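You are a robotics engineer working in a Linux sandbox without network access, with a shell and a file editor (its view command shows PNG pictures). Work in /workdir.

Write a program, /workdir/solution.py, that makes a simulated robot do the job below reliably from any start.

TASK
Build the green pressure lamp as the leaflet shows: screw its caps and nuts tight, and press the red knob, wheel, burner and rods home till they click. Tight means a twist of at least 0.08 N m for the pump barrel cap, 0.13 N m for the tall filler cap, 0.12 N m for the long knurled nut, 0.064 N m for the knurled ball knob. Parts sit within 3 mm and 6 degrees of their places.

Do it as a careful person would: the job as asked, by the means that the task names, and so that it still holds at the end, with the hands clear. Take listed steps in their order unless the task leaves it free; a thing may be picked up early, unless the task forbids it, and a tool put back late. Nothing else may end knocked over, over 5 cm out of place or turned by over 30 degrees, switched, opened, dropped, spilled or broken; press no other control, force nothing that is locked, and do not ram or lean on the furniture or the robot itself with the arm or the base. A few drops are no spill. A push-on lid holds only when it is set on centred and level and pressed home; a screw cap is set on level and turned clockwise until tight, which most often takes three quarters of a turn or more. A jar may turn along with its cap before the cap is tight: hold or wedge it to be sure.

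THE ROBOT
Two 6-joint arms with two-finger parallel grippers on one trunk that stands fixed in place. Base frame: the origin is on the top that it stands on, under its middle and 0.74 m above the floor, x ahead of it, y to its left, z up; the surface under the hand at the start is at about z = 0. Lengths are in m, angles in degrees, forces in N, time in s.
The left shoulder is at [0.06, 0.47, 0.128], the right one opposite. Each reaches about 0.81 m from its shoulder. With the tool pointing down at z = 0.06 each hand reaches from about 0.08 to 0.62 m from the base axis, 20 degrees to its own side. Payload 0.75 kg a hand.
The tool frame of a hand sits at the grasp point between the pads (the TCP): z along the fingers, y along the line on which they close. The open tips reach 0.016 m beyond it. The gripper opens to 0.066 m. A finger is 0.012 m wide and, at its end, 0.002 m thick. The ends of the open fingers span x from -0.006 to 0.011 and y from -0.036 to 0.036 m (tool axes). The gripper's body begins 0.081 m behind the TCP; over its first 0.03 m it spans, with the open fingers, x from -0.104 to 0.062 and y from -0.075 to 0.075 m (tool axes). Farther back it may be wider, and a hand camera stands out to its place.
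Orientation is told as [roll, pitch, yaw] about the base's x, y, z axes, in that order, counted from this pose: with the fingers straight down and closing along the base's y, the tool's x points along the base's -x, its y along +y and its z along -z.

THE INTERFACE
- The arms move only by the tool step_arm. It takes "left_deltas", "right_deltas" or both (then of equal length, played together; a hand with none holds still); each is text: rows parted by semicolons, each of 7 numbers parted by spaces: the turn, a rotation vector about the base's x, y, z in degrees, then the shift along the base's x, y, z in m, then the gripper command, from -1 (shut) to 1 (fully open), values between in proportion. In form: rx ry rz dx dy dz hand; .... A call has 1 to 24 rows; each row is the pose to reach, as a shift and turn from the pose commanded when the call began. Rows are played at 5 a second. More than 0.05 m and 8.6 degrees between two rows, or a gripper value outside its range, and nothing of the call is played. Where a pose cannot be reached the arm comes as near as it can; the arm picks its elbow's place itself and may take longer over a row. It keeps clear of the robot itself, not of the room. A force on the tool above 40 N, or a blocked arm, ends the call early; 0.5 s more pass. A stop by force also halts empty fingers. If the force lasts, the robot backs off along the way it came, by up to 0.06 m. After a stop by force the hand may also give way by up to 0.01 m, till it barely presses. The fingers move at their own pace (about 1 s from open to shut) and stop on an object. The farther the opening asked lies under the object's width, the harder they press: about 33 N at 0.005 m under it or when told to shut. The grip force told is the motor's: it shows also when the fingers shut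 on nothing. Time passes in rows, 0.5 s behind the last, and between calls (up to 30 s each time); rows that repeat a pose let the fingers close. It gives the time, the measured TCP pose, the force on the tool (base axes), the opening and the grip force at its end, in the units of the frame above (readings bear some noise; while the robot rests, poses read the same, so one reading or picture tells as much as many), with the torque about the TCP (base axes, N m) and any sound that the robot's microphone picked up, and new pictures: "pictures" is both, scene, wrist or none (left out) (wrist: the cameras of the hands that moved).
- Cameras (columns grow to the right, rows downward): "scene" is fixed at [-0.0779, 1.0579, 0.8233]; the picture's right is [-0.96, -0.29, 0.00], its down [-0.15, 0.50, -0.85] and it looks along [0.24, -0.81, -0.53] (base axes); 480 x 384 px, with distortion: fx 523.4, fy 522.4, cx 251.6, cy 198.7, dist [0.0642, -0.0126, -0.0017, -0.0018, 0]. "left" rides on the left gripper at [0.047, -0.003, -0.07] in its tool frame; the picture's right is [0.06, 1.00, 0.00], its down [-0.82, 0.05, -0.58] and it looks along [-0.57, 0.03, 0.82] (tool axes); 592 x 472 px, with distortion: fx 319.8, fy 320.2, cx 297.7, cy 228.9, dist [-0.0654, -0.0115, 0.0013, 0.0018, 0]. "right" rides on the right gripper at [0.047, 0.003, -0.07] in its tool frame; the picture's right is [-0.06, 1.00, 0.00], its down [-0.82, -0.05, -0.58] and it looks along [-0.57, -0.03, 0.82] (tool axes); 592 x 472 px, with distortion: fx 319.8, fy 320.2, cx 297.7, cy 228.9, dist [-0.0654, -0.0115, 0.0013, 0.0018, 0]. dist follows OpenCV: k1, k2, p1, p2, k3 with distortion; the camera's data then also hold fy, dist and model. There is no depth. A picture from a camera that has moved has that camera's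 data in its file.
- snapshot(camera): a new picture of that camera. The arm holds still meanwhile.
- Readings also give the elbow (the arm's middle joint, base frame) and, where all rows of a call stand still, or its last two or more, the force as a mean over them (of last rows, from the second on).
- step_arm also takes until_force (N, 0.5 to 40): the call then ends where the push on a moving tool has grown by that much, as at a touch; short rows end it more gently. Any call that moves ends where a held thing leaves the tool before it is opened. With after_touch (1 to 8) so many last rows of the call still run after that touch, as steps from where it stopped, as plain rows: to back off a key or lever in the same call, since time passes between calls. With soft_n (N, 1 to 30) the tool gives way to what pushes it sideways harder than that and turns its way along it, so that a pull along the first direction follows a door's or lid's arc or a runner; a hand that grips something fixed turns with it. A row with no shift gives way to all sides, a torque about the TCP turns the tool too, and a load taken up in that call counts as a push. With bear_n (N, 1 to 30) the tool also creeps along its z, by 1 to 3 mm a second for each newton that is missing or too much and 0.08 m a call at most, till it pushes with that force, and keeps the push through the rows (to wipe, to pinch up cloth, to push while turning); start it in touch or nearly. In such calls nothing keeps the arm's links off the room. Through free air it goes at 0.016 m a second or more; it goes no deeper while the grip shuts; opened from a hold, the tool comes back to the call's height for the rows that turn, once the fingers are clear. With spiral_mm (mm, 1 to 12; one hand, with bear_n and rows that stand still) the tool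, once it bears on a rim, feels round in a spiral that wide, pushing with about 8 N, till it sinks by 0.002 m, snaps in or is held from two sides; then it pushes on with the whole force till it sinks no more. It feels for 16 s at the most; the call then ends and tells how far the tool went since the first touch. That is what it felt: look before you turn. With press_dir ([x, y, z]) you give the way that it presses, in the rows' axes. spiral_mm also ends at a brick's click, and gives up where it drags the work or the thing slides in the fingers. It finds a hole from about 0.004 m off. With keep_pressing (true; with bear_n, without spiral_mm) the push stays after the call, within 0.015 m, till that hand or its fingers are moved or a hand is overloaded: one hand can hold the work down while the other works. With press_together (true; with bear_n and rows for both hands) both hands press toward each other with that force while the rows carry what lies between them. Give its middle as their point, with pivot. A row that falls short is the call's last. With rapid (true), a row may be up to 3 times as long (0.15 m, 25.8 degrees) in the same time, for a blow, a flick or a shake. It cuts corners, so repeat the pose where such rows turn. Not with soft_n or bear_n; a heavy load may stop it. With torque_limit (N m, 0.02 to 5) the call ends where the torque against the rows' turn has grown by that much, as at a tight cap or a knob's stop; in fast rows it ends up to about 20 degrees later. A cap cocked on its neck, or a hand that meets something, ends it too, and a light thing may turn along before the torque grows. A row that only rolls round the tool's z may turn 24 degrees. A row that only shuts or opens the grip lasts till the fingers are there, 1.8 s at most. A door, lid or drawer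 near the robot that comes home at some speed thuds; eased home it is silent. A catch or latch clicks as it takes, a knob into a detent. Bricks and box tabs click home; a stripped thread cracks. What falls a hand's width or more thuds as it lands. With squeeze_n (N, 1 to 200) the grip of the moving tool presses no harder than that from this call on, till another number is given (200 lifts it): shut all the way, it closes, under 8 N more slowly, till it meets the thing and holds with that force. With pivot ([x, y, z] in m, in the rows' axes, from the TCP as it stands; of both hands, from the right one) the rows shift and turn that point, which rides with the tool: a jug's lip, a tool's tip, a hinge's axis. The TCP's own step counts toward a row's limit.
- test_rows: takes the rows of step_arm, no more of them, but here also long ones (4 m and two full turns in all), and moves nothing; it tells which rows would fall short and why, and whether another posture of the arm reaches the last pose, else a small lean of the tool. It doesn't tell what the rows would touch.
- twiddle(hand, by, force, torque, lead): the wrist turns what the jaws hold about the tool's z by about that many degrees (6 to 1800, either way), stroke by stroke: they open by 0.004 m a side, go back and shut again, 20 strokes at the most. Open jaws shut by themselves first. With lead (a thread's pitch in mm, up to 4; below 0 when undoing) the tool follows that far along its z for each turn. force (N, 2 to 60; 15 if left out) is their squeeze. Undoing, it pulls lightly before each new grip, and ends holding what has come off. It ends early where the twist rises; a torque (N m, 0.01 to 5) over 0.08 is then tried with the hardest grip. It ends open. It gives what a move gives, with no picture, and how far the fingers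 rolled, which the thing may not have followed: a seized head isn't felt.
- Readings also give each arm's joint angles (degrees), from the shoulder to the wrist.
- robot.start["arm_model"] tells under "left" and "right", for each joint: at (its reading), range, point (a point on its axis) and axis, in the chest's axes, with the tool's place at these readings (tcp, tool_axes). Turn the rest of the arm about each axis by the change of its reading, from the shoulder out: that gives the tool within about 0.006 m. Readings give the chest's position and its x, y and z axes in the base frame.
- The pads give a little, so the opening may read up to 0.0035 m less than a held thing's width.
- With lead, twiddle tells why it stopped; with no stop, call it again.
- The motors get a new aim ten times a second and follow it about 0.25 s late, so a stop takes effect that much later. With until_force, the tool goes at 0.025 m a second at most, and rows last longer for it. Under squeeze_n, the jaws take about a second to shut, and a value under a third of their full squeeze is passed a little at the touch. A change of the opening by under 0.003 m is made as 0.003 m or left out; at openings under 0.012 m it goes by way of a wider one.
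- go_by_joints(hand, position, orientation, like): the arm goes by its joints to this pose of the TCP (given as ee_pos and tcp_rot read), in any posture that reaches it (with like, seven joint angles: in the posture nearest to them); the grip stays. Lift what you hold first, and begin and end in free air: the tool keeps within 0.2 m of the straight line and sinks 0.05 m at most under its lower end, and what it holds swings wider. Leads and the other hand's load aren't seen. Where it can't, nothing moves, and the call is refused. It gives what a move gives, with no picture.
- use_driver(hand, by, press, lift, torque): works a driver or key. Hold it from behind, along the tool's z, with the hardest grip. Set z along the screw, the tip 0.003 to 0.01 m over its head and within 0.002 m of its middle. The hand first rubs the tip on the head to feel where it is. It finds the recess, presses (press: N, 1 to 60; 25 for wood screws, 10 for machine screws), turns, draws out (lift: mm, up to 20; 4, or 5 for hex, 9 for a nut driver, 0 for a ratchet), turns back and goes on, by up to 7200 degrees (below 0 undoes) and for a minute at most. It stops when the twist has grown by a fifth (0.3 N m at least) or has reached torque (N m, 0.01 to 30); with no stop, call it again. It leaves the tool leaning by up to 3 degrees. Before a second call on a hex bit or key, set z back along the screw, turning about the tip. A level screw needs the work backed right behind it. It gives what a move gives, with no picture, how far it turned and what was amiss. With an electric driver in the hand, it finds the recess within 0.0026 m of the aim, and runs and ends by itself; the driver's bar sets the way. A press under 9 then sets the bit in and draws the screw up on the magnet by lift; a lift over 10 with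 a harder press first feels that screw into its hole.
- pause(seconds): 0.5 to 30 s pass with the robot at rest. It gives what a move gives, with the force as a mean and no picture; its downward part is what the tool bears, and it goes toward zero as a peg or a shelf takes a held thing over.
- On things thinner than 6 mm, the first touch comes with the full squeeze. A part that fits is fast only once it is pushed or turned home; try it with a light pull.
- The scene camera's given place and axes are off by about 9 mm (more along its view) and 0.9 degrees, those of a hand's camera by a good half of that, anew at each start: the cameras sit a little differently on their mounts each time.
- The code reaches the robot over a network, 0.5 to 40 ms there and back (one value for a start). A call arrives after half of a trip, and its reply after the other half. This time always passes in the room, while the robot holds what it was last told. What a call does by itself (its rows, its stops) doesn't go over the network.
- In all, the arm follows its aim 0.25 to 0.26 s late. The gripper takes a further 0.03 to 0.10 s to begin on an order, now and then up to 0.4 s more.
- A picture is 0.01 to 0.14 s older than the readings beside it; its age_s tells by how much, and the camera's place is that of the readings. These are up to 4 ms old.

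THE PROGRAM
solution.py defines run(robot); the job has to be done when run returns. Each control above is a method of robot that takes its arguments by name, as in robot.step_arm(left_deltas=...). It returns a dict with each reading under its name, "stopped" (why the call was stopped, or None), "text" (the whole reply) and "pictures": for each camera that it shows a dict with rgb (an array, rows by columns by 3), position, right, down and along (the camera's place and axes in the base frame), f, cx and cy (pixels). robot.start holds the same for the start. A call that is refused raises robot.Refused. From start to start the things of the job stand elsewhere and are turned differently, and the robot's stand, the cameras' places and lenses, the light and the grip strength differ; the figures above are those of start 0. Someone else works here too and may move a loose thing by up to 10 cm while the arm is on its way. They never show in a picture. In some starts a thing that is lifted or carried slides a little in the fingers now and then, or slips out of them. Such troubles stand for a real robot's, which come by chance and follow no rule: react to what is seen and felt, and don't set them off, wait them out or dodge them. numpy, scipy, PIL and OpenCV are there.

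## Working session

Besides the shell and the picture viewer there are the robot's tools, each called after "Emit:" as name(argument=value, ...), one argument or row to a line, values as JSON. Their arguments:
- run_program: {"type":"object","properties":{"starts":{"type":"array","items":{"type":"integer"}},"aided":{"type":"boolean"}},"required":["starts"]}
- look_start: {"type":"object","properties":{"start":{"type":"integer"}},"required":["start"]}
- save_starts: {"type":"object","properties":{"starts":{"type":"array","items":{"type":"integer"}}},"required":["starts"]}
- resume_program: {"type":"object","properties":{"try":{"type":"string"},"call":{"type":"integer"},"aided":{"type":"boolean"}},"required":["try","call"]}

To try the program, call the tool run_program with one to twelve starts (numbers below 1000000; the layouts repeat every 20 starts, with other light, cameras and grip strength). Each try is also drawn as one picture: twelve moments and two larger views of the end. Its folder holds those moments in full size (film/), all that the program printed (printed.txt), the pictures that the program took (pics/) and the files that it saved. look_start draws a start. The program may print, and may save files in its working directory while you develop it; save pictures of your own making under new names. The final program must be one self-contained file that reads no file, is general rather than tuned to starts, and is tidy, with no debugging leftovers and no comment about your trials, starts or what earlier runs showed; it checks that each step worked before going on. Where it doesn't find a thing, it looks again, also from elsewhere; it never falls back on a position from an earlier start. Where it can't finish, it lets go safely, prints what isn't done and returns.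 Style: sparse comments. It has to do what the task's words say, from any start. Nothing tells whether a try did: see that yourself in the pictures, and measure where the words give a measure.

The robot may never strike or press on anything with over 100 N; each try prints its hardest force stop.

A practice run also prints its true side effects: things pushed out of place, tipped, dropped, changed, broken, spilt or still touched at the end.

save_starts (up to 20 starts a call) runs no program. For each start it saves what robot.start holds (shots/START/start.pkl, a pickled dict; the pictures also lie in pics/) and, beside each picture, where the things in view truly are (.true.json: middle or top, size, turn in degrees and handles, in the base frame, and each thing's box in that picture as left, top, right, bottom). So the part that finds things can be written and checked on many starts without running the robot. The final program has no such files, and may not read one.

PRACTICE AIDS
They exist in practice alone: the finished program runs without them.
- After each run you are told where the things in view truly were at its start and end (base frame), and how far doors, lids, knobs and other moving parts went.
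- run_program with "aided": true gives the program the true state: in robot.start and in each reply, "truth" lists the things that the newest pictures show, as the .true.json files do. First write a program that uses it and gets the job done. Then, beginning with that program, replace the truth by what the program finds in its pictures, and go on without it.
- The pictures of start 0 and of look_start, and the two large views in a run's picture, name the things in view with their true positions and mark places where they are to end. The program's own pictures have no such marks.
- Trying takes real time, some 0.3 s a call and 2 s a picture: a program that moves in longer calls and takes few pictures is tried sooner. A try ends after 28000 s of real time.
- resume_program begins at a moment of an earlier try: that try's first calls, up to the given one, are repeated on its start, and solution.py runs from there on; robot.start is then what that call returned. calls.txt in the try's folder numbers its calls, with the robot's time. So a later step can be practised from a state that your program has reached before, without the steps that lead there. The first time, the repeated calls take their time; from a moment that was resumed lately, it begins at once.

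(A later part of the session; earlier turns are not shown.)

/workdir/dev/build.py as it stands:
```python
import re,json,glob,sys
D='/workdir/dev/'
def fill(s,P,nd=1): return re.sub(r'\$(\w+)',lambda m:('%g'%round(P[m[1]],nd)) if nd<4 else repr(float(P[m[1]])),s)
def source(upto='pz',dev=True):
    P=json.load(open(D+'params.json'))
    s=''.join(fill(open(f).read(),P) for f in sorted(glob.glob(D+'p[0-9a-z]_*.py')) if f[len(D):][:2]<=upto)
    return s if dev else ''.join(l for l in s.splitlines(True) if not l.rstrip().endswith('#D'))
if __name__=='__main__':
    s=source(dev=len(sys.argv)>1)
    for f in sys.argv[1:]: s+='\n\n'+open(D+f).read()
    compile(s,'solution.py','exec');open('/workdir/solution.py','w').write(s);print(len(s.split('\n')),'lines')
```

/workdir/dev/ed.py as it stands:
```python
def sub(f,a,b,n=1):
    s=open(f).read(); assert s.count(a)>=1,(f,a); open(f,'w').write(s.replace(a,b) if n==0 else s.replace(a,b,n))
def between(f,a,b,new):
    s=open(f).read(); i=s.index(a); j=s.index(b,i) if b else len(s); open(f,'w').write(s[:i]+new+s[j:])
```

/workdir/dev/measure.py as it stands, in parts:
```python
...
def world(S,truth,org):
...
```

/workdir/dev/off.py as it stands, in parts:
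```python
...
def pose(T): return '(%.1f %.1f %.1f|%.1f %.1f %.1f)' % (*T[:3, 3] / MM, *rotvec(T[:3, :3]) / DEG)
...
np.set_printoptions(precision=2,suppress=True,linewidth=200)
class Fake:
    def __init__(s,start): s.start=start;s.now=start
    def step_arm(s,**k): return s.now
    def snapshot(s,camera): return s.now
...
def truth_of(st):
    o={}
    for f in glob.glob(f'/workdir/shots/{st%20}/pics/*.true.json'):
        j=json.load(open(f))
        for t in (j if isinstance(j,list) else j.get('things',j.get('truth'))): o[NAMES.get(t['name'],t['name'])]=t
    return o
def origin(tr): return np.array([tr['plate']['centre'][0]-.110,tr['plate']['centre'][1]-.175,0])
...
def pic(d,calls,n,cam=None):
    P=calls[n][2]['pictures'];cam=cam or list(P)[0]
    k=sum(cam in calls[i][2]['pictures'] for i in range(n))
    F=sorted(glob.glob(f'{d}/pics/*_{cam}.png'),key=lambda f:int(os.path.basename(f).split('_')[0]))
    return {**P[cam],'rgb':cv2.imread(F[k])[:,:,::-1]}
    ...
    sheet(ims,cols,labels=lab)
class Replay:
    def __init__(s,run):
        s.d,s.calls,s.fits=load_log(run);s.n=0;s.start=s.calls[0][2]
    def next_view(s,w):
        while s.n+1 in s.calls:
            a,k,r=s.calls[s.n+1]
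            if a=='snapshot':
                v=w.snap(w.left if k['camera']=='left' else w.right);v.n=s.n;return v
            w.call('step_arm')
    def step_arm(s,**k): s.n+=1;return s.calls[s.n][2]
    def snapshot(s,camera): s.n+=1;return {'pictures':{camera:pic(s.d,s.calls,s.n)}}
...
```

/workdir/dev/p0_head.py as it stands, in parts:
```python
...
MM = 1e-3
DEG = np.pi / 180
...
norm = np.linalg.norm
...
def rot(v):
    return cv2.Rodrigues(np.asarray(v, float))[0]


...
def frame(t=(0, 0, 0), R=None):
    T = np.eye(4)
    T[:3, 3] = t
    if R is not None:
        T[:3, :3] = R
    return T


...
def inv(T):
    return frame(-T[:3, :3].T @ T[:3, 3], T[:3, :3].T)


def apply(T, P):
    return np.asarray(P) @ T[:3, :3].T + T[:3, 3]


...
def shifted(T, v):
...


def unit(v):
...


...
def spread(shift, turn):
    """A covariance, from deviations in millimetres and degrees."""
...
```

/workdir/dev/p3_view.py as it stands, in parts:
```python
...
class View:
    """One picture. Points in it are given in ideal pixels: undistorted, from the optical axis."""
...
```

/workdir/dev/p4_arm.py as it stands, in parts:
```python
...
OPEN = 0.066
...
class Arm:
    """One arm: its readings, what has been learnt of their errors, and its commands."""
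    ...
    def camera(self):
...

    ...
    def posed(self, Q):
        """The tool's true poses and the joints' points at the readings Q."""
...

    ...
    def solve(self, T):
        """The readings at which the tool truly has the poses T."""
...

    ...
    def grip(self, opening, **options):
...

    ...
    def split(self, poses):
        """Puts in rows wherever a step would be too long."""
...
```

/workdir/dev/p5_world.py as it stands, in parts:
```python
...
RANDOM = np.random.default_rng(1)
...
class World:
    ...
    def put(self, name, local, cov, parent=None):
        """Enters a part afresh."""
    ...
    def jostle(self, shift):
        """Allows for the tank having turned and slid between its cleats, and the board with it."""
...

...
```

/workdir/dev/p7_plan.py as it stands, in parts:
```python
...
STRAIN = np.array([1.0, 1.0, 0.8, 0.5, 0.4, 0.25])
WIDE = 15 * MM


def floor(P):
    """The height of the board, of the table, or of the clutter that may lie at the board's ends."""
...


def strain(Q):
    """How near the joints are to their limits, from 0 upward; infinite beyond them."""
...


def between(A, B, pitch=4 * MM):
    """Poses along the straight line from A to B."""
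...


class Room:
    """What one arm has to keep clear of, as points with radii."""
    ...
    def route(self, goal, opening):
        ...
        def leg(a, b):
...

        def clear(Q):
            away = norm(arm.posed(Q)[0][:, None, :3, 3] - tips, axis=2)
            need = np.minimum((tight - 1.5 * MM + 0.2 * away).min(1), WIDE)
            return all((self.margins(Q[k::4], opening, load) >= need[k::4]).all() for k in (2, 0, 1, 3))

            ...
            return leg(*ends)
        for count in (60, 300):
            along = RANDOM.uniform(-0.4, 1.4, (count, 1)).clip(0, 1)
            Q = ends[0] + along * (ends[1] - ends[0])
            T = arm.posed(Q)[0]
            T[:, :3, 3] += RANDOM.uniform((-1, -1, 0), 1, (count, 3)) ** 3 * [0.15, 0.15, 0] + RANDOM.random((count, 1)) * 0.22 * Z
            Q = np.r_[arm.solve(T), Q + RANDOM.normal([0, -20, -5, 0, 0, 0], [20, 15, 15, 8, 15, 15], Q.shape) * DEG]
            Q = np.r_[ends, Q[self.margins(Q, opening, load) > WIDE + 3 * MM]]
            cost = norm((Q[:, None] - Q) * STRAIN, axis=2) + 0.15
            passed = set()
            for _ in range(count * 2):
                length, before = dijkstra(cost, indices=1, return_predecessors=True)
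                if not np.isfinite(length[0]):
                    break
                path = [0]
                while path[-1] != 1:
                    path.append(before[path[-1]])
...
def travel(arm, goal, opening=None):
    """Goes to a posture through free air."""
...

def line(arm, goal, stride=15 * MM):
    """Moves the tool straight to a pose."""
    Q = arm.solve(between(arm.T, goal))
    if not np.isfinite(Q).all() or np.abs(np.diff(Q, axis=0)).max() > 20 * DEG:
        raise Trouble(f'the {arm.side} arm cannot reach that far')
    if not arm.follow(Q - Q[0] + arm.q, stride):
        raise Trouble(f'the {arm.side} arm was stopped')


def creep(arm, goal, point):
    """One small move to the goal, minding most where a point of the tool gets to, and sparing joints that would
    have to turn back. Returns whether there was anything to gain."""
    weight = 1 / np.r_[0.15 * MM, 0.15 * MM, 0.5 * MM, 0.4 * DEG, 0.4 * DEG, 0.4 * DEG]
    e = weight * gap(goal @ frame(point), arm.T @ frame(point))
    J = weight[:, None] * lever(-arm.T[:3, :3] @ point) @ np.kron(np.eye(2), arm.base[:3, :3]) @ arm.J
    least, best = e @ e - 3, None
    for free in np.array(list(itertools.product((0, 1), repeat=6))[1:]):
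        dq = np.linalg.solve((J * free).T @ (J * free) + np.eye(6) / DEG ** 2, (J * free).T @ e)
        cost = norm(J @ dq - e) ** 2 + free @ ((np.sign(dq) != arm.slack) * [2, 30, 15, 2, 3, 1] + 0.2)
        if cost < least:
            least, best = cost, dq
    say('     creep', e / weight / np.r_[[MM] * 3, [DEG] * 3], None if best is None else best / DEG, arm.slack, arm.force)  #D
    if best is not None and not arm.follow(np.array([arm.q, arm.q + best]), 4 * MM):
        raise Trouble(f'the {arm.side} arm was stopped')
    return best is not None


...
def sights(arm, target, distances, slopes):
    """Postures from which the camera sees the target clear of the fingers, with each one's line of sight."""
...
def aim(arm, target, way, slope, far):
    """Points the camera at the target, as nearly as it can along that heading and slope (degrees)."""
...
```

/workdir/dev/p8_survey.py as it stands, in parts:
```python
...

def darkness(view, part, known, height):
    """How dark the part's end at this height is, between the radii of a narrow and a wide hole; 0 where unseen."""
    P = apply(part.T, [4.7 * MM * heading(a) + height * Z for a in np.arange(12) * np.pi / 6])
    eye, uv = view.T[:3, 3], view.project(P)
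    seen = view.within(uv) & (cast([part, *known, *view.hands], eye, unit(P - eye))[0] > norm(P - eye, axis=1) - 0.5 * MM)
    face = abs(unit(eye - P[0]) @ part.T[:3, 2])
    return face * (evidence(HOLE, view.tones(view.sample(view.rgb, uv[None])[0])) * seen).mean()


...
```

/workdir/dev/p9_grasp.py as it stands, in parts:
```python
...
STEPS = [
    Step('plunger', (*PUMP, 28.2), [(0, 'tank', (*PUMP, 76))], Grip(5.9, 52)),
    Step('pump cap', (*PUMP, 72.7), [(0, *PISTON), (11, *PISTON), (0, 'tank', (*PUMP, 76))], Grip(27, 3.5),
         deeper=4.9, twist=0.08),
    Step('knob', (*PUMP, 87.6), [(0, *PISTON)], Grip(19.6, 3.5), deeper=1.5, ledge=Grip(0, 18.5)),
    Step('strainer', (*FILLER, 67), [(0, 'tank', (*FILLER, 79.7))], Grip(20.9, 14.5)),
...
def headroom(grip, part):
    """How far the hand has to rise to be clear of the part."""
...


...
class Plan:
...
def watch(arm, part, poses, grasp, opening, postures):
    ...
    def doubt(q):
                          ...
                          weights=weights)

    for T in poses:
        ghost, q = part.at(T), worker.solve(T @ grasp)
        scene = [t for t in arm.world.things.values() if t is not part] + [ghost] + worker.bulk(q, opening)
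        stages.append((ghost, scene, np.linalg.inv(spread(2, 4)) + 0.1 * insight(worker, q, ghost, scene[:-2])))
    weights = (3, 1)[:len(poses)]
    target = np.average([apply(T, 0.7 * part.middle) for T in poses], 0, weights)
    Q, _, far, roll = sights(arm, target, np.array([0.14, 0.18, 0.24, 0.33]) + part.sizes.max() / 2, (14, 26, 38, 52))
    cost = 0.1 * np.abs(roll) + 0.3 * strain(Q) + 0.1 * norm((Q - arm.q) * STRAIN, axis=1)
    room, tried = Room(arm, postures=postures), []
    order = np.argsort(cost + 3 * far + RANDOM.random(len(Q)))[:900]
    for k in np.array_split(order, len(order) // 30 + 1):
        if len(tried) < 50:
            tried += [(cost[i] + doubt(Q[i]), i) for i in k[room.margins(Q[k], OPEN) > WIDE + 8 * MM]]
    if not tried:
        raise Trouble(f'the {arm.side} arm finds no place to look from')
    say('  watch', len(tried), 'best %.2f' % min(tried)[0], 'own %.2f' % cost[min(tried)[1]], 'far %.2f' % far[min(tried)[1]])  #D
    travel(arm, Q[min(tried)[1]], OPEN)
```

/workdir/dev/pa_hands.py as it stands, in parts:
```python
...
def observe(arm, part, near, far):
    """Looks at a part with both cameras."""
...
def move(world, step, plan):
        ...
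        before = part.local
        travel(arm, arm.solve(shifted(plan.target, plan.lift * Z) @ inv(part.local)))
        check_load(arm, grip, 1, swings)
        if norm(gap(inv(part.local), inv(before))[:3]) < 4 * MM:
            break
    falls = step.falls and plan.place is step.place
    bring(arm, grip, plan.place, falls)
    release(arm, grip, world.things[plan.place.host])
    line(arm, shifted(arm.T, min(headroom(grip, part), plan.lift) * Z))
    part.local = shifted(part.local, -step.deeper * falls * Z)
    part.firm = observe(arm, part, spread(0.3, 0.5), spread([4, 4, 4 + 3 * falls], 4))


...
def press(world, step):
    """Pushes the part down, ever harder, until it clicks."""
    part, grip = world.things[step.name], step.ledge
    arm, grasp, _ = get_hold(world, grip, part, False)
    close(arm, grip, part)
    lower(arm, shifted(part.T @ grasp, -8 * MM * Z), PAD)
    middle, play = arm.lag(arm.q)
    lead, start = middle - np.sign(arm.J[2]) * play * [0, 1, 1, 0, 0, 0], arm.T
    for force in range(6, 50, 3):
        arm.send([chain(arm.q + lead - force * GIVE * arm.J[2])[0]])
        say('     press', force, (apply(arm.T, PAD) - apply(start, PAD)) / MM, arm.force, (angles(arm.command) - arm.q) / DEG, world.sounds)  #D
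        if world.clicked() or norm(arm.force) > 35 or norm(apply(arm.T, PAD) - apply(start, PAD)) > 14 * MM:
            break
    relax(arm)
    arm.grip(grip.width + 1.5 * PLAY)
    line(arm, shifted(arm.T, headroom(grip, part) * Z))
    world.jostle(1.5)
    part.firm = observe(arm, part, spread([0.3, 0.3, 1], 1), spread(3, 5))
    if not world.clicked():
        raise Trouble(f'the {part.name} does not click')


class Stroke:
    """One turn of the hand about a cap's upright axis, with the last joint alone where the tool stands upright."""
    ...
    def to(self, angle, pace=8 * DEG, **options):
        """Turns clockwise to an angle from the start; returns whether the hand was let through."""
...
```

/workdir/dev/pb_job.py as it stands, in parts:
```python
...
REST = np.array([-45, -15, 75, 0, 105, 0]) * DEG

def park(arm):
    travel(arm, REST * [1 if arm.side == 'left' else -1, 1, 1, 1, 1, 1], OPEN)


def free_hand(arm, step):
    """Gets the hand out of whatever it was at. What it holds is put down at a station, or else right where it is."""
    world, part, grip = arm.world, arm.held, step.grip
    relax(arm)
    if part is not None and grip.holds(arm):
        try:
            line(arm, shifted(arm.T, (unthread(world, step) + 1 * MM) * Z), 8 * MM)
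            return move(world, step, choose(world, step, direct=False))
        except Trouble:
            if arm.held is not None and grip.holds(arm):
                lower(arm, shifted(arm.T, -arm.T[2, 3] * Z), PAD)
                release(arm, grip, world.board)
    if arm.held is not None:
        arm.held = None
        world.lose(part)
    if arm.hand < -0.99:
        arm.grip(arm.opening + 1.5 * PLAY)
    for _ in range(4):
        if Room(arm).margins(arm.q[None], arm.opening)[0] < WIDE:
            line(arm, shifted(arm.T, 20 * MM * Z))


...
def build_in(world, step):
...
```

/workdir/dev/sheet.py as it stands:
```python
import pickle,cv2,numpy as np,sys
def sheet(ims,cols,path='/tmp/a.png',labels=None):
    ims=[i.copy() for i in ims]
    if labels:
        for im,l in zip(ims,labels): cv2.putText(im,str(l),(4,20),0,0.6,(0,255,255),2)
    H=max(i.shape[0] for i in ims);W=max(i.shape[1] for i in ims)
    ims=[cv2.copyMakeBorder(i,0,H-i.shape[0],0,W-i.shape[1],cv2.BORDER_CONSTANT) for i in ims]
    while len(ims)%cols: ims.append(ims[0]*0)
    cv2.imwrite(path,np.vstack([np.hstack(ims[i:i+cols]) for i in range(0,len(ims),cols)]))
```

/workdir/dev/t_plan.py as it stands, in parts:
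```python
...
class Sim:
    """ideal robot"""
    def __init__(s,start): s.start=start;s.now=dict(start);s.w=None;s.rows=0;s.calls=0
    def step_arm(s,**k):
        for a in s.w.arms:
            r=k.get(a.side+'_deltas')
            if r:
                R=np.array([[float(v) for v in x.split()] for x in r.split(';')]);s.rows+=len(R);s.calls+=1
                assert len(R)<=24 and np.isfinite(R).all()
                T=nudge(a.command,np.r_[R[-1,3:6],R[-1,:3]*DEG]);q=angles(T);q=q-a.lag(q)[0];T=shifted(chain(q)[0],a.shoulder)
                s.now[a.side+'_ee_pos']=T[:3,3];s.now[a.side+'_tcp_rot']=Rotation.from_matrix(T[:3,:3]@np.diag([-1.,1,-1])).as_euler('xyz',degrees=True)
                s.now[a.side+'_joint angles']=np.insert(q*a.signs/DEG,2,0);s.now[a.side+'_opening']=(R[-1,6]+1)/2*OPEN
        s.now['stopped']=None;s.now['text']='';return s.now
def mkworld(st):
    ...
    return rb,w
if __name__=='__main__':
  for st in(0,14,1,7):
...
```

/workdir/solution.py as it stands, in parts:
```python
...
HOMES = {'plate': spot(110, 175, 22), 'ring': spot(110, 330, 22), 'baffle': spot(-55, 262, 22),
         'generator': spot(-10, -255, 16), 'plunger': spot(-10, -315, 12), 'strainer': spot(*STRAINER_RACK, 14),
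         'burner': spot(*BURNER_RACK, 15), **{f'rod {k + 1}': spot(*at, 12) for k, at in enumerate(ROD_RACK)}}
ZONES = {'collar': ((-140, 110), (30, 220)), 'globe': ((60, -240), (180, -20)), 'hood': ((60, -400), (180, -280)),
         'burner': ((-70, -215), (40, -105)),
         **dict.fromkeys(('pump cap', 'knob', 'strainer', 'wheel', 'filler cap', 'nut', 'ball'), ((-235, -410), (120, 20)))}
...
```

```bash
cd /workdir/dev; cat > t_job.py <<'E'
from t_plan import *
import off,traceback
G=vars(off);LOUD=[]
def say_(*a):
    s=' '.join(map(str,a))
    if any(k in s for k in('plan','hold','TROUBLE','watch')): LOUD.append(s)
G['say']=say_
B0=frame(np.array([68.6,-194,16.9])*MM,rot(np.array([-46.5,-53.2,-16.7])*DEG));C0=np.array([14,-138,0])*MM
def full(st,seed=0):
    rb,w=mkworld(st);tr=truth_of(st);o=origin(tr);rnd=np.random.default_rng(st+100*seed)
    for a in w.arms: a.view=View(rb.start['pictures'][a.side],a.camera(),a.wood);a.view.arm=a
    for n,T in HOMES.items(): w.put(n,T,spread(1,1))
    for n in ZONES:
        c=np.array(tr[n]['centre'])-o if n in tr else np.array([-.16,-.04,0]) if n=='ball' else np.array([-.18,-.12,.01])
        if n=='burner':
            if tr[n]['tilt']>10: w.put(n,frame(c*[1,1,0],rot(Z*(tr[n]['yaw']+130)*DEG))@shifted(B0,-C0),spread(1,1))
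        elif n=='nut':
            R=rot(Z*rnd.uniform(0,6.3))@rot(Y*90*DEG);c[2]=floor(c)+.0103;w.put(n,frame(c-R@Z*.015,R),spread(1,1))
        else:
            if n=='ball':
                O=np.vstack([apply(t.T,t.cloud) for t in list(w.things.values())[1:]])
                while 1:
                    c=np.r_[rnd.uniform(-.2,-.15),rnd.uniform(-.29,-.02),0]
                    if norm(O[:,:2]-c[:2],axis=1).min()>.035: break
            w.put(n,frame(np.r_[c[:2],floor(c)]),spread(1,1))
    return rb,w
S={}
def look_(arm): arm.view.T=arm.camera();return arm.view
def observe_(arm,part,*a):
    if part is not arm.held and 'T' in S:
        part.local=inv(part.parent.T)@S.pop('T')
    return True
_move,_press,_screw=move,press,screw
def move_(w,step,plan):
    _rel=G['release']
    def rel(arm,grip,host):
        S['T']=shifted(plan.place.pose(w,arm.held),-step.deeper*Z*(step.falls and plan.place is step.place));_rel(arm,grip,host)
    G['release']=rel
    try:_move(w,step,plan)
    finally:G['release']=_rel
def press_(w,step):
    w.sounds.append('snap');S['T']=shifted(w.things[step.name].T,-step.deeper*Z);_press(w,step)
def screw_(w,step):
    S['n']=0;S['T']=shifted(w.things[step.name].T,-step.deeper*Z);_screw(w,step)
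def run_(s,angle,pace):
    s.to(angle,pace);S['n']+=1;return S['n']>1
def inspect_(w,part):
    _p,_d=G['polish'],G['darkness'];G['polish']=lambda *a:(.8,100);G['darkness']=lambda *a:0
    try:_inspect(w,part)
    finally:G['polish'],G['darkness']=_p,_d
_inspect=inspect
_grip=Arm.grip
def grip_(s,o,**k): _grip(s,o or S['width'],**k)
def close_(arm,grip,part): S['width']=max(grip.width,1e-4);arm.grip(0)
G.update(look=look_,observe=observe_,track=lambda *a:True,move=move_,press=press_,screw=screw_,inspect=inspect_,close=close_)
Arm.grip=grip_;Stroke.run=run_;Stroke.nip=lambda *a:True
if __name__=='__main__':
  verbose='-v' in sys.argv
  for st in map(int,[a for a in sys.argv[1:] if a!='-v']):
    rb,w=full(st%20,st//20);print('START',st,flush=True)
    for a,y in((w.left,170),(w.right,-250)): aim(a,np.array([0,y,15])*MM,0,65,.3)
    out=[]
    for step in STEPS:
        t0=time.process_time();LOUD.clear();r0=rb.rows
        ok=build_in(w,step)
        P=[s for s in LOUD if 'plan' in s]
        out.append('%s%s[%s %.0fs %dr]'%(step.name,'' if ok else '!!!',' '.join(s.split(' to ')[0].split()[-1][0]+s.split('cost ')[1].split()[0] for s in P),time.process_time()-t0,rb.rows-r0))
        if verbose or not ok or any('TROUBLE' in s for s in LOUD): print(step.name,*LOUD[:12],sep='\n',flush=True)
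    for a in w.arms: park(a)
    print(' '.join(out),flush=True)
E
export OMP_NUM_THREADS=1; timeout 550 python t_job.py 0 -v 2>&1 | cut -c1-200 | tail -100
```

```text
Traceback (most recent call last):
  File "/workdir/dev/t_job.py", line 60, in <module>
    rb,w=full(st%20,st//20);print('START',st,flush=True)
         ~~~~^^^^^^^^^^^^^^
  File "/workdir/dev/t_job.py", line 10, in full
    rb,w=mkworld(st);tr=truth_of(st);o=origin(tr);rnd=np.random.default_rng(st+100*seed)
         ~~~~~~~^^^^
  File "/workdir/dev/t_plan.py", line 16, in mkworld
    rb=Sim(pickle.load(open(f'../shots/{st}/start.pkl','rb')));w=World(rb);rb.w=w
                                                                 ~~~~~^^^^
  File "<string>", line 767, in __init__
AttributeError: 'Sim' object has no attribute 'Refused'
```

```bash
cd /workdir/dev; python - <<'E'
from ed import *
sub('t_plan.py','''    """ideal robot"""
''','''    """ideal robot"""
    class Refused(Exception): pass
    def go_by_joints(s,**k): return s.now
''')
sub('off.py','''class Fake:
''','''class Fake:
    class Refused(Exception): pass
''')
sub('off.py','''class Replay:
''','''class Replay:
    class Refused(Exception): pass
''')
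E
export OMP_NUM_THREADS=1; timeout 550 python t_job.py 0 -v 2>&1 | cut -c1-200 | tail -100
```

```text
strainer
  plan strainer right to tank (0.0 58.0 67.0|0.0 0.0 0.0) cost 3.1 = 0.5 + 2.5 lean 20 turn 135>60 [64. 28. 74. -2. 57.  4.] total 3.1
  watch 51 best 2.55 own 0.05 far 0.19
wheel
  plan wheel right to tank (-58.0 0.0 78.0|0.0 0.0 0.0) cost 1.5 = 0.5 + 1.0 lean -10 turn 15>0 [62. 30. 70.  9. 85. 61.] total 1.5
  watch 59 best 3.17 own 0.20 far 0.25
  hold left cost 2.1 lean 10 turn 285 angle 0 [-67.6   31.14  65.39  -3.97  74.27  23.35]
  hold right cost 1.0 lean 0 turn 15 angle 0 [66.15 26.04 73.46 -0.   80.5  66.34]
  watch 50 best 2.81 own 0.05 far 0.25
filler cap
  plan filler cap right to tank (0.0 58.0 74.0|0.0 0.0 0.0) cost 1.8 = 0.5 + 1.3 lean 20 turn 150>75 [ 62.  29.  74.   5.  58. -15.] total 1.8
  watch 57 best 2.02 own 0.05 far 0.19
  hold left cost 2.2 lean 0 turn 75 angle 180 [-60.46  32.35  65.41   0.    82.24 -60.21]
  hold right cost 7.1 lean 10 turn 195 angle 105 [ 60.16  40.01  52.41   8.69  82.56 -60.34]
  watch 54 best 2.92 own 0.16 far 0.25
collar
  plan collar left to tank (0.0 0.0 64.0|0.0 0.0 0.0) cost 2.0 = 0.7 + 1.3 lean 20 turn 240>315 [-62.  26.  75.   6.  60. -19.] total 2.0
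  watch 50 best 1.12 own 0.16 far 0.16
plate
  plan plate left to tank (0.0 0.0 110.2|0.0 0.0 0.0) cost 1.8 = 0.7 + 1.1 lean -20 turn 75>75 [ -62.   23.   76.  -15.   66. -133.] total 1.8
  watch 67 best 0.78 own 0.06 far 0.17
baffle
  plan baffle left to tank (0.0 0.0 113.0|0.0 0.0 0.0) cost 3.8 = 1.2 + 2.6 lean 20 turn 330>330 [-68.  30.  64.  13.  70. -41.] total 3.8
  watch 51 best 1.15 own 0.04 far 0.20
generator
  plan generator right to tank (-27.0 0.0 116.2|0.0 0.0 0.0) cost 1.4 = 0.5 + 0.9 lean 20 turn 135>90 [ 59.  15.  79.  11.  70. -33.] total 1.4
  watch 55 best 2.06 own 0.34 far 0.16
nut: the left arm finds no place to look from
nut: the left arm finds no place to look from
nut: the left arm finds no place to look from
nut: the left arm finds no place to look from
nut: the left arm finds no place to look from
nut: the left arm finds no place to look from
nut: the left arm finds no place to look from
nut: the left arm finds no place to look from
nut: the left arm finds no place to look from
nut: the left arm finds no place to look from
nut
  plan nut right to board (-69.4 -250.6 22.3|-100.8 41.8 100.8) cost 2.3 = 1.8 + 0.5 lean 100 turn 180>0 [  43.   -4.  136.   13.   49. -101.] total 7.2
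TROUBLE the left arm finds no place to look from
  plan nut right to board (-69.4 -250.6 22.3|-100.8 41.8 100.8) cost 2.3 = 1.8 + 0.5 lean 100 turn 180>0 [  43.   -4.  136.   13.   49. -101.] total 7.2
TROUBLE the left arm finds no place to look from
  plan nut right to board (-69.4 -250.6 22.3|-100.8 41.8 100.8) cost 2.3 = 1.8 + 0.5 lean 100 turn 180>0 [  43.   -4.  136.   13.   49. -101.] total 7.2
TROUBLE the left arm finds no place to look from
  plan nut right to board (-69.4 -250.6 22.3|-100.8 41.8 100.8) cost 2.3 = 1.8 + 0.5 lean 100 turn 180>0 [  43.   -4.  136.   13.   49. -101.] total 7.2
TROUBLE the left arm finds no place to look from
  plan nut right to board (-69.4 -250.6 22.3|-100.8 41.8 100.8) cost 2.3 = 1.8 + 0.5 lean 100 turn 180>0 [  43.   -4.  136.   13.   49. -101.] total 7.2
TROUBLE the left arm finds no place to look from
  plan nut right to board (-69.4 -250.6 22.3|-100.8 41.8 100.8) cost 2.3 = 1.8 + 0.5 lean 100 turn 180>0 [  43.   -4.  136.   13.   49. -101.] total 7.2
TROUBLE the left arm finds no place to look from
burner: the right arm finds no clear way
burner
  plan burner right to tank (0.0 0.0 115.3|0.0 0.0 0.0) cost 3.9 = 0.8 + 3.1 lean 70 turn 135>135 [  38.   29.   71.   69.   93. -102.] total 3.9
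  watch 54 best 1.44 own 0.17 far 0.16
  hold left cost 4.4 lean 40 turn 285 angle 0 [-59.88  13.9   77.62 -12.61  50.16  19.85]
  hold right cost 3.3 lean 30 turn 60 angle 0 [60.5   8.55 81.15 -0.29 60.3   0.57]
  watch 62 best 1.52 own 0.11 far 0.16
TROUBLE the right arm finds no clear way
rod 1
  plan rod 1 left to tank (42.0 -42.0 114.0|0.0 0.0 0.0) cost 4.3 = 1.6 + 2.7 lean 50 turn 255>255 [-49.  33.  60. -45.  63.  68.] total 4.3
  watch 62 best 2.04 own 0.38 far 0.16
  hold left cost 5.8 lean -40 turn 90 angle 0 [ -54.18   29.78   56.08  -25.25   62.41 -138.55]
  hold right cost 2.1 lean 10 turn 60 angle 0 [53.29 20.9  61.42  1.13 87.75 -6.44]
  watch 58 best 2.54 own 0.26 far 0.20
rod 2
  plan rod 2 left to tank (-42.0 42.0 114.0|0.0 0.0 0.0) cost 1.9 = 0.5 + 1.4 lean -20 turn 30>75 [ -60.   18.   72.  -15.   76. -133.] total 6.0
  watch 50 best 2.37 own 0.19 far 0.20
  plan rod 2 right to tank (-42.0 -42.0 114.0|0.0 0.0 0.0) cost 3.1 = 2.1 + 1.0 lean 20 turn 0>105 [ 56.   8.  86.  16.  73. -52.] total 3.1
  watch 60 best 2.81 own 0.18 far 0.35
  hold left cost 4.3 lean 30 turn 180 angle 0 [-67.63  24.85  59.62  -4.26  65.81   8.5 ]
  hold right cost 1.4 lean 0 turn 195 angle 0 [ 62.14  18.09  65.33  -0.    96.58 122.55]
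  watch 51 best 2.94 own 0.23 far 0.20
rod 3
  plan rod 3 left to tank (42.0 42.0 114.0|0.0 0.0 0.0) cost 2.2 = 0.6 + 1.6 lean 20 turn 225>300 [-57.  24.  63.  -1.  73.   3.] total 2.2
  watch 54 best 2.33 own 0.24 far 0.26
  hold left cost 3.3 lean 30 turn 225 angle 0 [-56.91  16.17  72.97  -1.73  60.91   3.46]
  hold right cost 4.3 lean -30 turn 195 angle 0 [ 52.08  23.99  61.49  18.99  71.06 139.56]
  watch 57 best 2.57 own 0.09 far 0.26
rod 4
  plan rod 4 left to tank (-42.0 42.0 114.0|0.0 0.0 0.0) cost 1.9 = 0.6 + 1.4 lean -20 turn 15>75 [ -60.   18.   72.  -15.   76. -133.] total 1.9
  watch 57 best 2.36 own 0.10 far 0.20
  hold left cost 2.5 lean 20 turn 210 angle 0 [-61.9   16.28  70.    -9.44  76.04  28.58]
  hold right cost 2.9 lean 20 turn 15 angle 0 [ 65.34  19.87  64.61   3.53  75.82 -10.31]
  watch 51 best 3.04 own 0.24 far 0.26
globe
  plan globe right to tank (0.0 0.0 112.6|0.0 0.0 0.0) cost 3.9 = 1.4 + 2.5 lean 40 turn 90>30 [ 64.   2.  97. -28.  50.  47.] total 3.9
  watch 61 best 0.97 own 0.11 far 0.17
ring
  plan ring left to tank (0.0 0.0 209.0|0.0 0.0 0.0) cost 4.6 = 1.2 + 3.4 lean -40 turn 240>150 [-68.  12.  82.  28.  56. 133.] total 4.6
  watch 59 best 0.85 own 0.11 far 0.17
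hood
  plan hood right to tank (0.0 0.0 205.5|0.0 0.0 0.0) cost 2.5 = 1.0 + 1.5 lean 40 turn 90>75 [ 55.   4.  86.  16.  53. -25.] total 2.5
  watch 66 best 1.12 own 0.13 far 0.18
ball
  plan ball right to tank (0.0 0.0 265.6|0.0 0.0 0.0) cost 2.3 = 0.8 + 1.5 lean -30 turn 0>270 [ 53.  12.  66.  18.  78. 143.] total 2.3
  watch 52 best 2.66 own 0.07 far 0.15
  hold left cost 8.4 lean 50 turn 45 angle 60 [-70.42   9.86  77.89  25.9   48.1  -34.74]
  hold right cost 7.3 lean 40 turn 210 angle 105 [ 45.6   20.07  58.07  38.19  89.13 -70.27]
  watch 53 best 3.06 own 0.05 far 0.19
plunger[r1.6 1s 99r] pump cap[r1.3 3s 237r] knob[r1.0 2s 115r] strainer[r3.1 1s 106r] wheel[r1.5 3s 134r] filler cap[r1.8 3s 243r] collar[l2.0 2s 99r] plate[l1.8 3s 84r] baffle[l3.8 2s 82r] generator[
```

```bash
cd /workdir/dev; python - <<'E'
from ed import *
sub('p7_plan.py','''def creep(arm''','''def withdraw(arm):
    """Draws the open hand out from between the parts, upward or back along the fingers."""
    room, back, choices = Room(arm), -arm.T[:3, 2], []
    for way, length in itertools.product((Z, unit(Z + back), back), (0.03, 0.045, 0.06, 0.08)):
        goal = shifted(arm.T, way * length)
        margins = room.margins(arm.solve(between(arm.T, goal)), arm.opening)
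        choices.append((min(margins[-1], WIDE) + 5 * min(margins.min() - margins[0], 0) - 0.03 * length, goal))
    line(arm, max(choices, key=lambda choice: choice[0])[1])


def creep(arm''')
sub('pa_hands.py','''    line(arm, shifted(arm.T, min(headroom(grip, part), plan.lift) * Z))
    part.local = shifted(part.local, -step.deeper * falls * Z)
''','''    part.local = shifted(part.local, -step.deeper * falls * Z)
    withdraw(arm)
''')
sub('pa_hands.py','''    line(arm, shifted(arm.T, headroom(grip, part) * Z))
    world.jostle(1.5)''','''    withdraw(arm)
    world.jostle(1.5)''')
sub('pa_hands.py','''    line(arm, shifted(arm.T, headroom(grip, part) * Z))
    observe(arm, part, spread(0.5, 1), spread(3, 3))''','''    withdraw(arm)
    observe(arm, part, spread(0.5, 1), spread(3, 3))''')
sub('pb_job.py','''    for _ in range(4):
        if Room(arm).margins(arm.q[None], arm.opening)[0] < WIDE:
            line(arm, shifted(arm.T, 20 * MM * Z))
''','''    if Room(arm).margins(arm.q[None], arm.opening)[0] < 0.7 * WIDE:
        withdraw(arm)
''')
between('pb_job.py','REST = ','def free_hand','')
sub('p7_plan.py','''def line(arm''','''def park(arm):
    travel(arm, REST * [1 if arm.side == 'left' else -1, 1, 1, 1, 1, 1], OPEN)


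def line(arm''')
sub('p7_plan.py','''WIDE = 15 * MM
''','''REST = np.array([-20, -15, 75, 0, 105, 0]) * DEG
WIDE = 15 * MM
''')
between('p9_grasp.py','''    Q, _, far, roll = sights(arm, target''',None,'''    room, tried = Room(arm, postures=postures), []
    for distances in ((0.14, 0.18, 0.24, 0.33), (0.4, 0.48)):
        Q, _, far, roll = sights(arm, target, np.array(distances) + part.sizes.max() / 2, (14, 26, 38, 52))
        cost = 0.1 * np.abs(roll) + 0.3 * strain(Q) + 0.1 * norm((Q - arm.q) * STRAIN, axis=1)
        order = np.argsort(cost + 3 * far + RANDOM.random(len(Q)))[:900]
        for k in np.array_split(order, len(order) // 30 + 1):
            if len(tried) < 50:
                tried += [(cost[i] + doubt(Q[i]), i) for i in k[room.margins(Q[k], OPEN) > WIDE + 8 * MM]]
        if tried:
            say('  watch', len(tried), 'best %.2f' % min(tried)[0], 'own %.2f' % cost[min(tried)[1]], 'far %.2f' % far[min(tried)[1]])  #D
            return travel(arm, Q[min(tried)[1]], OPEN)
    say('  watch PARKED')  #D
    park(arm)
''')
E
export OMP_NUM_THREADS=1; (timeout 570 python t_job.py 0 1 2 3 4 5 6 7 8 9 > /tmp/o1 2>&1 &  timeout 570 python t_job.py 10 11 12 13 14 15 16 17 18 19 > /tmp/o2 2>&1; wait); cat /tmp/o1 /tmp/o2 | sed -E 's/ [0-9]+s [0-9]+r//g' | cut -c1-420 | head -120
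```

```text
START 0
nut: the right arm finds no clear way
nut
  plan nut right to board (-69.4 -250.6 22.3|-100.8 41.8 100.8) cost 2.3 = 1.8 + 0.5 lean 100 turn 180>0 [  43.   -4.  136.   13.   49. -101.] total 7.2
  watch 63 best 3.94 own 0.14 far 0.49
  plan nut right to tank (-27.0 0.0 120.0|0.0 0.0 0.0) cost 3.9 = 1.0 + 2.9 lean 70 turn 180>105 [  42.   14.  113.   89.   57. -121.] total 3.9
  watch 51 best 2.12 own 0.12 far 0.15
  hold left cost 6.8 lean 20 turn 45 angle 90 [-71.04  28.03  64.99  14.1   72.54 -45.35]
  hold right cost 2.4 lean 0 turn 195 angle 180 [ 63.17  28.05  62.85   0.    89.11 -58.61]
  watch 50 best 2.60 own 0.06 far 0.25
TROUBLE the right arm finds no clear way
  hold left cost 6.8 lean 20 turn 45 angle 90 [-71.04  28.03  64.99  14.1   72.54 -45.35]
  hold right cost 2.4 lean 0 turn 195 angle 180 [ 63.17  28.05  62.85   0.    89.11 -58.61]
  watch 51 best 2.63 own 0.07 far 0.25
plunger[r1.6] pump cap[r1.3] knob[r1.0] strainer[r3.1] wheel[r1.5] filler cap[r1.8] collar[l2.0] plate[l1.8] baffle[l3.8] generator[r1.4] nut[r2.3 r3.9] burner[r3.9] rod 1[l4.3] rod 2[l6.5] rod 3[l2.2] rod 4[l1.9] globe[r3.8] ring[l4.6] hood[r2.5] ball[r2.3]
START 1
nut: the right arm finds no clear way
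nut
  plan nut right to board (-80.0 -225.0 22.3|69.3 69.3 -69.3) cost 1.3 = 0.9 + 0.4 lean -90 turn 0>180 [ 42.   2. 129.   0.  50. -48.] total 5.4
  watch 58 best 3.74 own 0.13 far 0.41
  plan nut right to tank (-27.0 0.0 120.0|0.0 0.0 0.0) cost 3.1 = 1.3 + 1.8 lean 50 turn 180>105 [ 42.  17.  94.  55.  56. -90.] total 3.1
  watch 59 best 2.18 own 0.08 far 0.15
  hold left cost 6.9 lean 40 turn 60 angle 105 [-72.71  27.06  73.45  37.91  60.76 -70.01]
  hold right cost 3.5 lean 0 turn 180 angle 180 [ 58.22  34.44  52.06   0.    93.5  -45.58]
  watch 54 best 2.61 own 0.04 far 0.25
TROUBLE the right arm finds no clear way
  hold left cost 6.9 lean 40 turn 60 angle 105 [-72.71  27.06  73.45  37.91  60.76 -70.01]
  hold right cost 3.5 lean 0 turn 180 angle 180 [ 58.22  34.44  52.06   0.    93.5  -45.58]
  watch 53 best 2.63 own 0.09 far 0.25
burner: the right arm finds no clear way
burner
  plan burner right to tank (0.0 0.0 115.3|0.0 0.0 0.0) cost 1.9 = 0.8 + 1.2 lean 30 turn 75>75 [ 51.  16.  71.  13.  66. -26.] total 1.9
  watch 50 best 1.71 own 0.28 far 0.16
TROUBLE the right arm finds no clear way
  plan burner right to tank (0.0 0.0 115.3|0.0 0.0 0.0) cost 1.9 = 0.8 + 1.2 lean 30 turn 75>75 [ 51.  16.  71.  13.  66. -26.] total 1.9
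  watch 53 best 1.54 own 0.16 far 0.16
  hold left cost 4.8 lean 40 turn 300 angle 0 [-58.75  18.22  71.28  -1.04  50.51   1.62]
  hold right cost 3.6 lean 30 turn 60 angle 0 [54.69 14.05 73.51  2.99 62.58 -5.98]
  watch 65 best 1.58 own 0.18 far 0.16
plunger[r1.7] pump cap[r1.3] knob[r1.0] strainer[r3.4] wheel[r1.4] filler cap[r2.1] collar[l2.2] plate[l1.9] baffle[l4.1] generator[r1.4] nut[r1.3 r3.1] burner[r1.9 r1.9] rod 1[l6.1] rod 2[l3.6] rod 3[l2.4] rod 4[l1.9] globe[r4.4] ring[l5.0] hood[r2.6] ball[r2.5]
START 2
nut: the right arm finds no clear way
nut
  plan nut right to tank (-27.0 0.0 120.0|0.0 0.0 0.0) cost 3.9 = 1.7 + 2.2 lean 60 turn 180>105 [  40.   18.   99.   70.   57. -104.] total 3.9
  watch 62 best 2.28 own 0.17 far 0.15
  hold left cost 7.0 lean 40 turn 60 angle 105 [-72.97  27.78  72.26  38.23  62.35 -71.45]
  hold right cost 3.5 lean 0 turn 180 angle 180 [ 58.22  34.43  52.07   0.    93.5  -47.33]
  watch 50 best 2.62 own 0.06 far 0.25
TROUBLE the right arm finds no clear way
  hold left cost 7.0 lean 40 turn 60 angle 105 [-72.97  27.78  72.26  38.23  62.35 -71.45]
  hold right cost 3.5 lean 0 turn 180 angle 180 [ 58.22  34.43  52.07   0.    93.5  -47.33]
  watch 56 best 2.62 own 0.09 far 0.25
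plunger[r1.7] pump cap[r1.3] knob[r1.0] strainer[r3.1] wheel[r1.4] filler cap[r2.1] collar[l2.2] plate[l1.9] baffle[l4.1] generator[r1.4] nut[r3.9] burner[r2.4 r2.0] rod 1[l6.1] rod 2[l3.6] rod 3[l2.4] rod 4[l1.9] globe[r4.4] ring[l4.8] hood[r2.6] ball[r2.6]
START 3
nut: the right arm finds no clear way
nut
  plan nut right to tank (-27.0 0.0 120.0|0.0 0.0 0.0) cost 3.7 = 0.9 + 2.9 lean 70 turn 180>105 [  42.   14.  113.   89.   57. -121.] total 3.7
  watch 67 best 2.15 own 0.37 far 0.15
  hold left cost 6.8 lean 20 turn 45 angle 90 [-71.03  28.03  65.    14.1   72.53 -45.33]
  hold right cost 2.4 lean 0 turn 195 angle 180 [ 63.17  28.05  62.85   0.    89.11 -58.58]
  watch 51 best 2.68 own 0.13 far 0.25
TROUBLE the right arm finds no clear way
  hold left cost 6.8 lean 20 turn 45 angle 90 [-71.03  28.03  65.    14.1   72.53 -45.33]
  hold right cost 2.4 lean 0 turn 195 angle 180 [ 63.17  28.05  62.85   0.    89.11 -58.58]
  watch 55 best 2.63 own 0.07 far 0.25
plunger[r1.6] pump cap[r1.3] knob[r1.1] strainer[r3.0] wheel[r1.5] filler cap[r1.8] collar[l2.0] plate[l1.8] baffle[l3.8] generator[r1.4] nut[r3.7] burner[r3.0] rod 1[l4.3] rod 2[l6.5] rod 3[l2.2] rod 4[l1.9] globe[r4.0] ring[l4.7] hood[r2.4] ball[r2.5]
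START 4
nut: the right arm finds no clear way
nut
  plan nut right to board (-65.0 -240.0 22.3|-127.3 0.0 127.3) cost 1.5 = 1.1 + 0.4 lean -100 turn 0>180 [ 30.   2. 129.   6.  58.  27.] total 6.2
  watch 46 best 4.02 own 0.16 far 0.49
  plan nut right to tank (-27.0 0.0 120.0|0.0 0.0 0.0) cost 3.7 = 1.5 + 2.2 lean 60 turn 180>105 [  34.   13.  107.   70.   61. -109.] total 3.7
  watch 60 best 2.22 own 0.11 far 0.15
  hold left cost 7.9 lean 40 turn 45 angle 75 [-72.15  32.35  64.59  31.82  55.88 -54.51]
  hold right cost 1.9 lean 0 turn 180 angle 180 [ 55.05  24.12  69.21   0.    86.67 -50.56]
  watch 51 best 2.50 own 0.05 far 0.25
TROUBLE the right arm finds no clear way
  hold left cost 7.9 lean 40 turn 45 angle 75 [-72.15  32.35  64.59  31.82  55.88 -54.51]
  hold right cost 1.9 lean 0 turn 180 angle 180 [ 55.05  24.12  69.21   0.    86.67 -50.56]
  watch 56 best 2.53 own 0.08 far 0.25
plunger[r1.5] pump cap[r1.2] knob[r0.9] strainer[r3.1] wheel[r1.1] filler cap[r1.6] collar[r2.0] plate[l2.7] baffle[l6.4] generator[r1.1] nut[r1.5 r3.7] burner[r6.6] rod 1[l2.5 r2.2] rod 2[l4.9] rod 3[l3.1] rod 4[l2.5] globe[r3.3] ring[l6.7] hood[r2.0] ball[r2.2]
START 5
nut: the right arm finds no clear way
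nut
  plan nut right to tank (-27.0 0.0 120.0|0.0 0.0 0.0) cost 3.7 = 2.0 + 1.7 lean -50 turn 0>285 [ 47.  11. 104.  58.  50.  89.] total 3.7
  watch 58 best 2.04 own 0.15 far 0.15
  hold left cost 6.8 lean 20 turn 45 angle 90 [-70.87  27.74  65.47  13.68  71.95 -43.67]
  hold right cost 2.4 lean 0 turn 195 angle 180 [ 63.17  28.05  62.84   0.    89.11 -57.07]
  watch 50 best 2.63 own 0.05 far 0.25
TROUBLE the right arm finds no clear way
  hold left cost 6.8 lean 20 turn 45 angle 90 [-70.87  27.74  65.47  13.68  71.95 -43.67]
  hold right cost 2.4 lean 0 turn 195 angle 180 [ 63.17  28.05  62.84   0.    89.11 -57.07]
  watch 51 best 2.65 own 0.07 far 0.25
plunger[r1.6] pump cap[r1.3] knob[r1.0] strainer[r3.0] wheel[r1.5] filler cap[r1.8] collar[l2.0] plate[l1.8] baffle[l3.8] generator[r1.4] nut[r3.7] burner[r3.3] rod 1[l4.3] rod 2[l6.5] rod 3[l2.2] rod 4[l1.9] globe[r3.9] ring[l4.7] hood[r2.4] ball[r2.3]
START 6
nut: the right arm finds no clear way
nut
  plan nut right to tank (-27.0 0.0 120.0|0.0 0.0 0.0) cost 5.1 = 1.2 + 3.9 lean 80 turn 180>90 [  41.   17.  117.  113.   54. -138.] total 5.1
  watch 62 best 2.10 own 0.46 far 0.15
  hold left cost 7.0 lean 40 turn 75 angle 105 [-72.93  27.66  72.46  38.18  62.09 -71.22]
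  hold right cost 3.5 lean 0 turn 195 angle 180 [ 58.22  34.43  52.07   0.    93.5  -47.05]
  watch 50 best 2.67 own 0.14 far 0.25
TROUBLE the right arm finds no clear way
  hold left cost 7.0 lean 40 turn 75 angle 105 [-72.93  27.66  72.46  38.18  62.09 -71.22]
  hold right cost 3.5 lean 0 turn 195 angle 180 [ 58.22  34.43  52.07   0.    93.5  -47.05]
  watch 50 best 2.64 own 0.11 far 0.25
plunger[r1.7] pump cap[r1.3] knob[r1.0] strainer[r3.1] wheel[r1.4] filler cap[r2.4] collar[l2.2] plate[l1.9] baffle[l4.1] generator[r1.4] nut[r5.1] burner[r5.0] rod 1[l6.1] rod 2[l3.6] rod 3[l2.4] rod 4[l1.9] globe[r4.4] ring[l5.0] hood[r2.6] ball[r2.5]
START 7
nut: the right arm finds no clear way
nut
  plan nut right to board (-65.0 -240.0 22.3|-127.3 0.0 127.3) cost 1.7 = 1.2 + 0.4 lean -100 turn 0>180 [ 36.  -5. 137.   7.  56.  32.] total 6.6
  watch 58 best 4.01 own 0.20 far 0.41
  plan nut right to tank (-27.0 0.0 120.0|0.0 0.0 0.0) cost 4.0 = 1.2 + 2.8 lean -70 turn 0>285 [ 36.  10. 120.  87.  61.  55.] total 4.0
  watch 57 best 2.02 own 0.15 far 0.15
  hold left cost 8.2 lean 40 turn 15 angle 60 [-70.82  22.51  80.79  13.4   38.19 -20.54]
  hold right cost 1.8 lean 0 turn 195 angle 180 [ 60.3   18.45  77.99   0.    83.56 -61.76]
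  watch 54 best 2.63 own 0.07 far 0.25
TROUBLE the right arm finds no clear way
  hold left cost 8.2 lean 40 turn 15 angle 60 [-70.82  22.51  80.79  13.4   38.19 -20.54]
  hold right cost 1.8 lean 0 turn 195 angle 180 [ 60.3   18.45  77.99   0.    83.56 -61.76]
```

```bash
cd /workdir/dev; python - <<'E'
from ed import *
between('p7_plan.py','''        def clear(Q):''','''            cost = norm((Q[:, None]''','''        def need(Q):
            away = norm(arm.posed(Q)[0][:, None, :3, 3] - tips, axis=2)
            return np.minimum((tight - 1.5 * MM + 0.2 * away).min(1), WIDE)

        def clear(Q):
            return all((self.margins(Q[k::4], opening, load) >= need(Q[k::4])).all() for k in (2, 0, 1, 3))

        if clear(leg(*ends)):
            return leg(*ends)
        for count in (60, 300):
            along = RANDOM.uniform(-0.4, 1.4, (count, 1)).clip(0, 1)
            Q = ends[0] + along * (ends[1] - ends[0])
            T = arm.posed(np.r_[Q, np.tile(ends, (count // 3, 1))])[0]
            T[:count, :3, 3] += RANDOM.uniform((-1, -1, 0), 1, (count, 3)) ** (3, 3, 1) * [0.15, 0.15, 0.22]
            T[count:, :3, 3] += RANDOM.normal((0, 0, 0.02), 0.03, (len(T) - count, 3)) - 0.02 * T[count:, :3, 2]
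            Q = np.r_[arm.solve(T), Q + RANDOM.normal([0, -20, -5, 0, 0, 0], [20, 15, 15, 8, 15, 15], Q.shape) * DEG]
            Q = np.r_[ends, Q[self.margins(Q, opening, load) > need(Q) + 3 * MM]]
''')
sub('t_job.py','''        if verbose or not ok or any('TROUBLE' in s for s in LOUD): print''','''        if verbose or not ok: print''')
sub('t_job.py','''        out.append('%s%s[%s %.0fs %dr]'%(step.name,'' if ok else '!!!',' '.join(s.split(' to ')[0].split()[-1][0]+s.split('cost ')[1].split()[0] for s in P),time.process_time()-t0,rb.rows-r0))''',
'''        if len(P)>1 or not ok or float(P[0].split('cost ')[1].split()[0])>6: out.append('%s%s[%s]'%(step.name,'' if ok else '!!!',' '.join(s.split(' to ')[0].split()[-1][0]+s.split('cost ')[1].split()[0] for s in P)))''')
sub('t_job.py',"print('START',st,flush=True)","T0=time.process_time()")
sub('t_job.py',"print(' '.join(out),flush=True)","print('START',st,'%.0fs'%(time.process_time()-T0),' '.join(out),flush=True)")
E
export OMP_NUM_THREADS=1; (timeout 570 python t_job.py 0 1 2 3 4 5 6 7 8 9 > /tmp/o1 2>&1 &  timeout 570 python t_job.py 10 11 12 13 14 15 16 17 18 19 > /tmp/o2 2>&1; wait); cat /tmp/o1 /tmp/o2 | cut -c1-220 | head -60
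```

```text
nut: the right arm finds no clear way
START 0 78s nut[r2.3 r3.9] rod 2[l6.5]
nut: the right arm finds no clear way
burner: the right arm finds no clear way
START 1 78s nut[r1.3 r3.1] burner[r1.9 r1.9] rod 1[l6.1]
nut: the right arm finds no clear way
ball: the right arm finds no clear way
START 2 100s burner[r2.4 r2.0] rod 1[l6.1] ball[r2.6 r2.6]
nut: the right arm finds no clear way
ball: the right arm finds no clear way
ball: the right arm finds no clear way
START 3 99s rod 2[l6.5] ball[r2.5 r2.5 r0.9 r2.1]
nut: the right arm finds no clear way
START 4 90s baffle[l6.4] nut[r1.5 r3.7] burner[r6.6] rod 1[l2.5 r2.2] ring[l6.6]
nut: the right arm finds no clear way
START 5 67s rod 2[l6.5]
nut: the right arm finds no clear way
ball: the right arm finds no clear way
ball: the right arm finds no clear way
START 10 115s rod 2[l6.5] ball[r2.5 r2.5 r0.9 r2.1]
nut: the right arm finds no clear way
burner: the right arm finds no clear way
ball: the right arm finds no clear way
START 11 90s burner[r1.7 r1.7] rod 2[l6.5] ball[r2.3 r2.3]
nut: the right arm finds no clear way
START 12 72s nut[r9.3] rod 2[l6.5]
nut: the right arm finds no clear way
START 13 74s burner[r6.4] rod 1[l6.1]
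nut: the right arm finds no clear way
START 14 87s baffle[l6.4] burner[r6.6] rod 1[l2.5 r2.2] ring[l6.5]
nut: the right arm finds no clear way
START 15 88s nut[r7.5] rod 2[l6.5]
```

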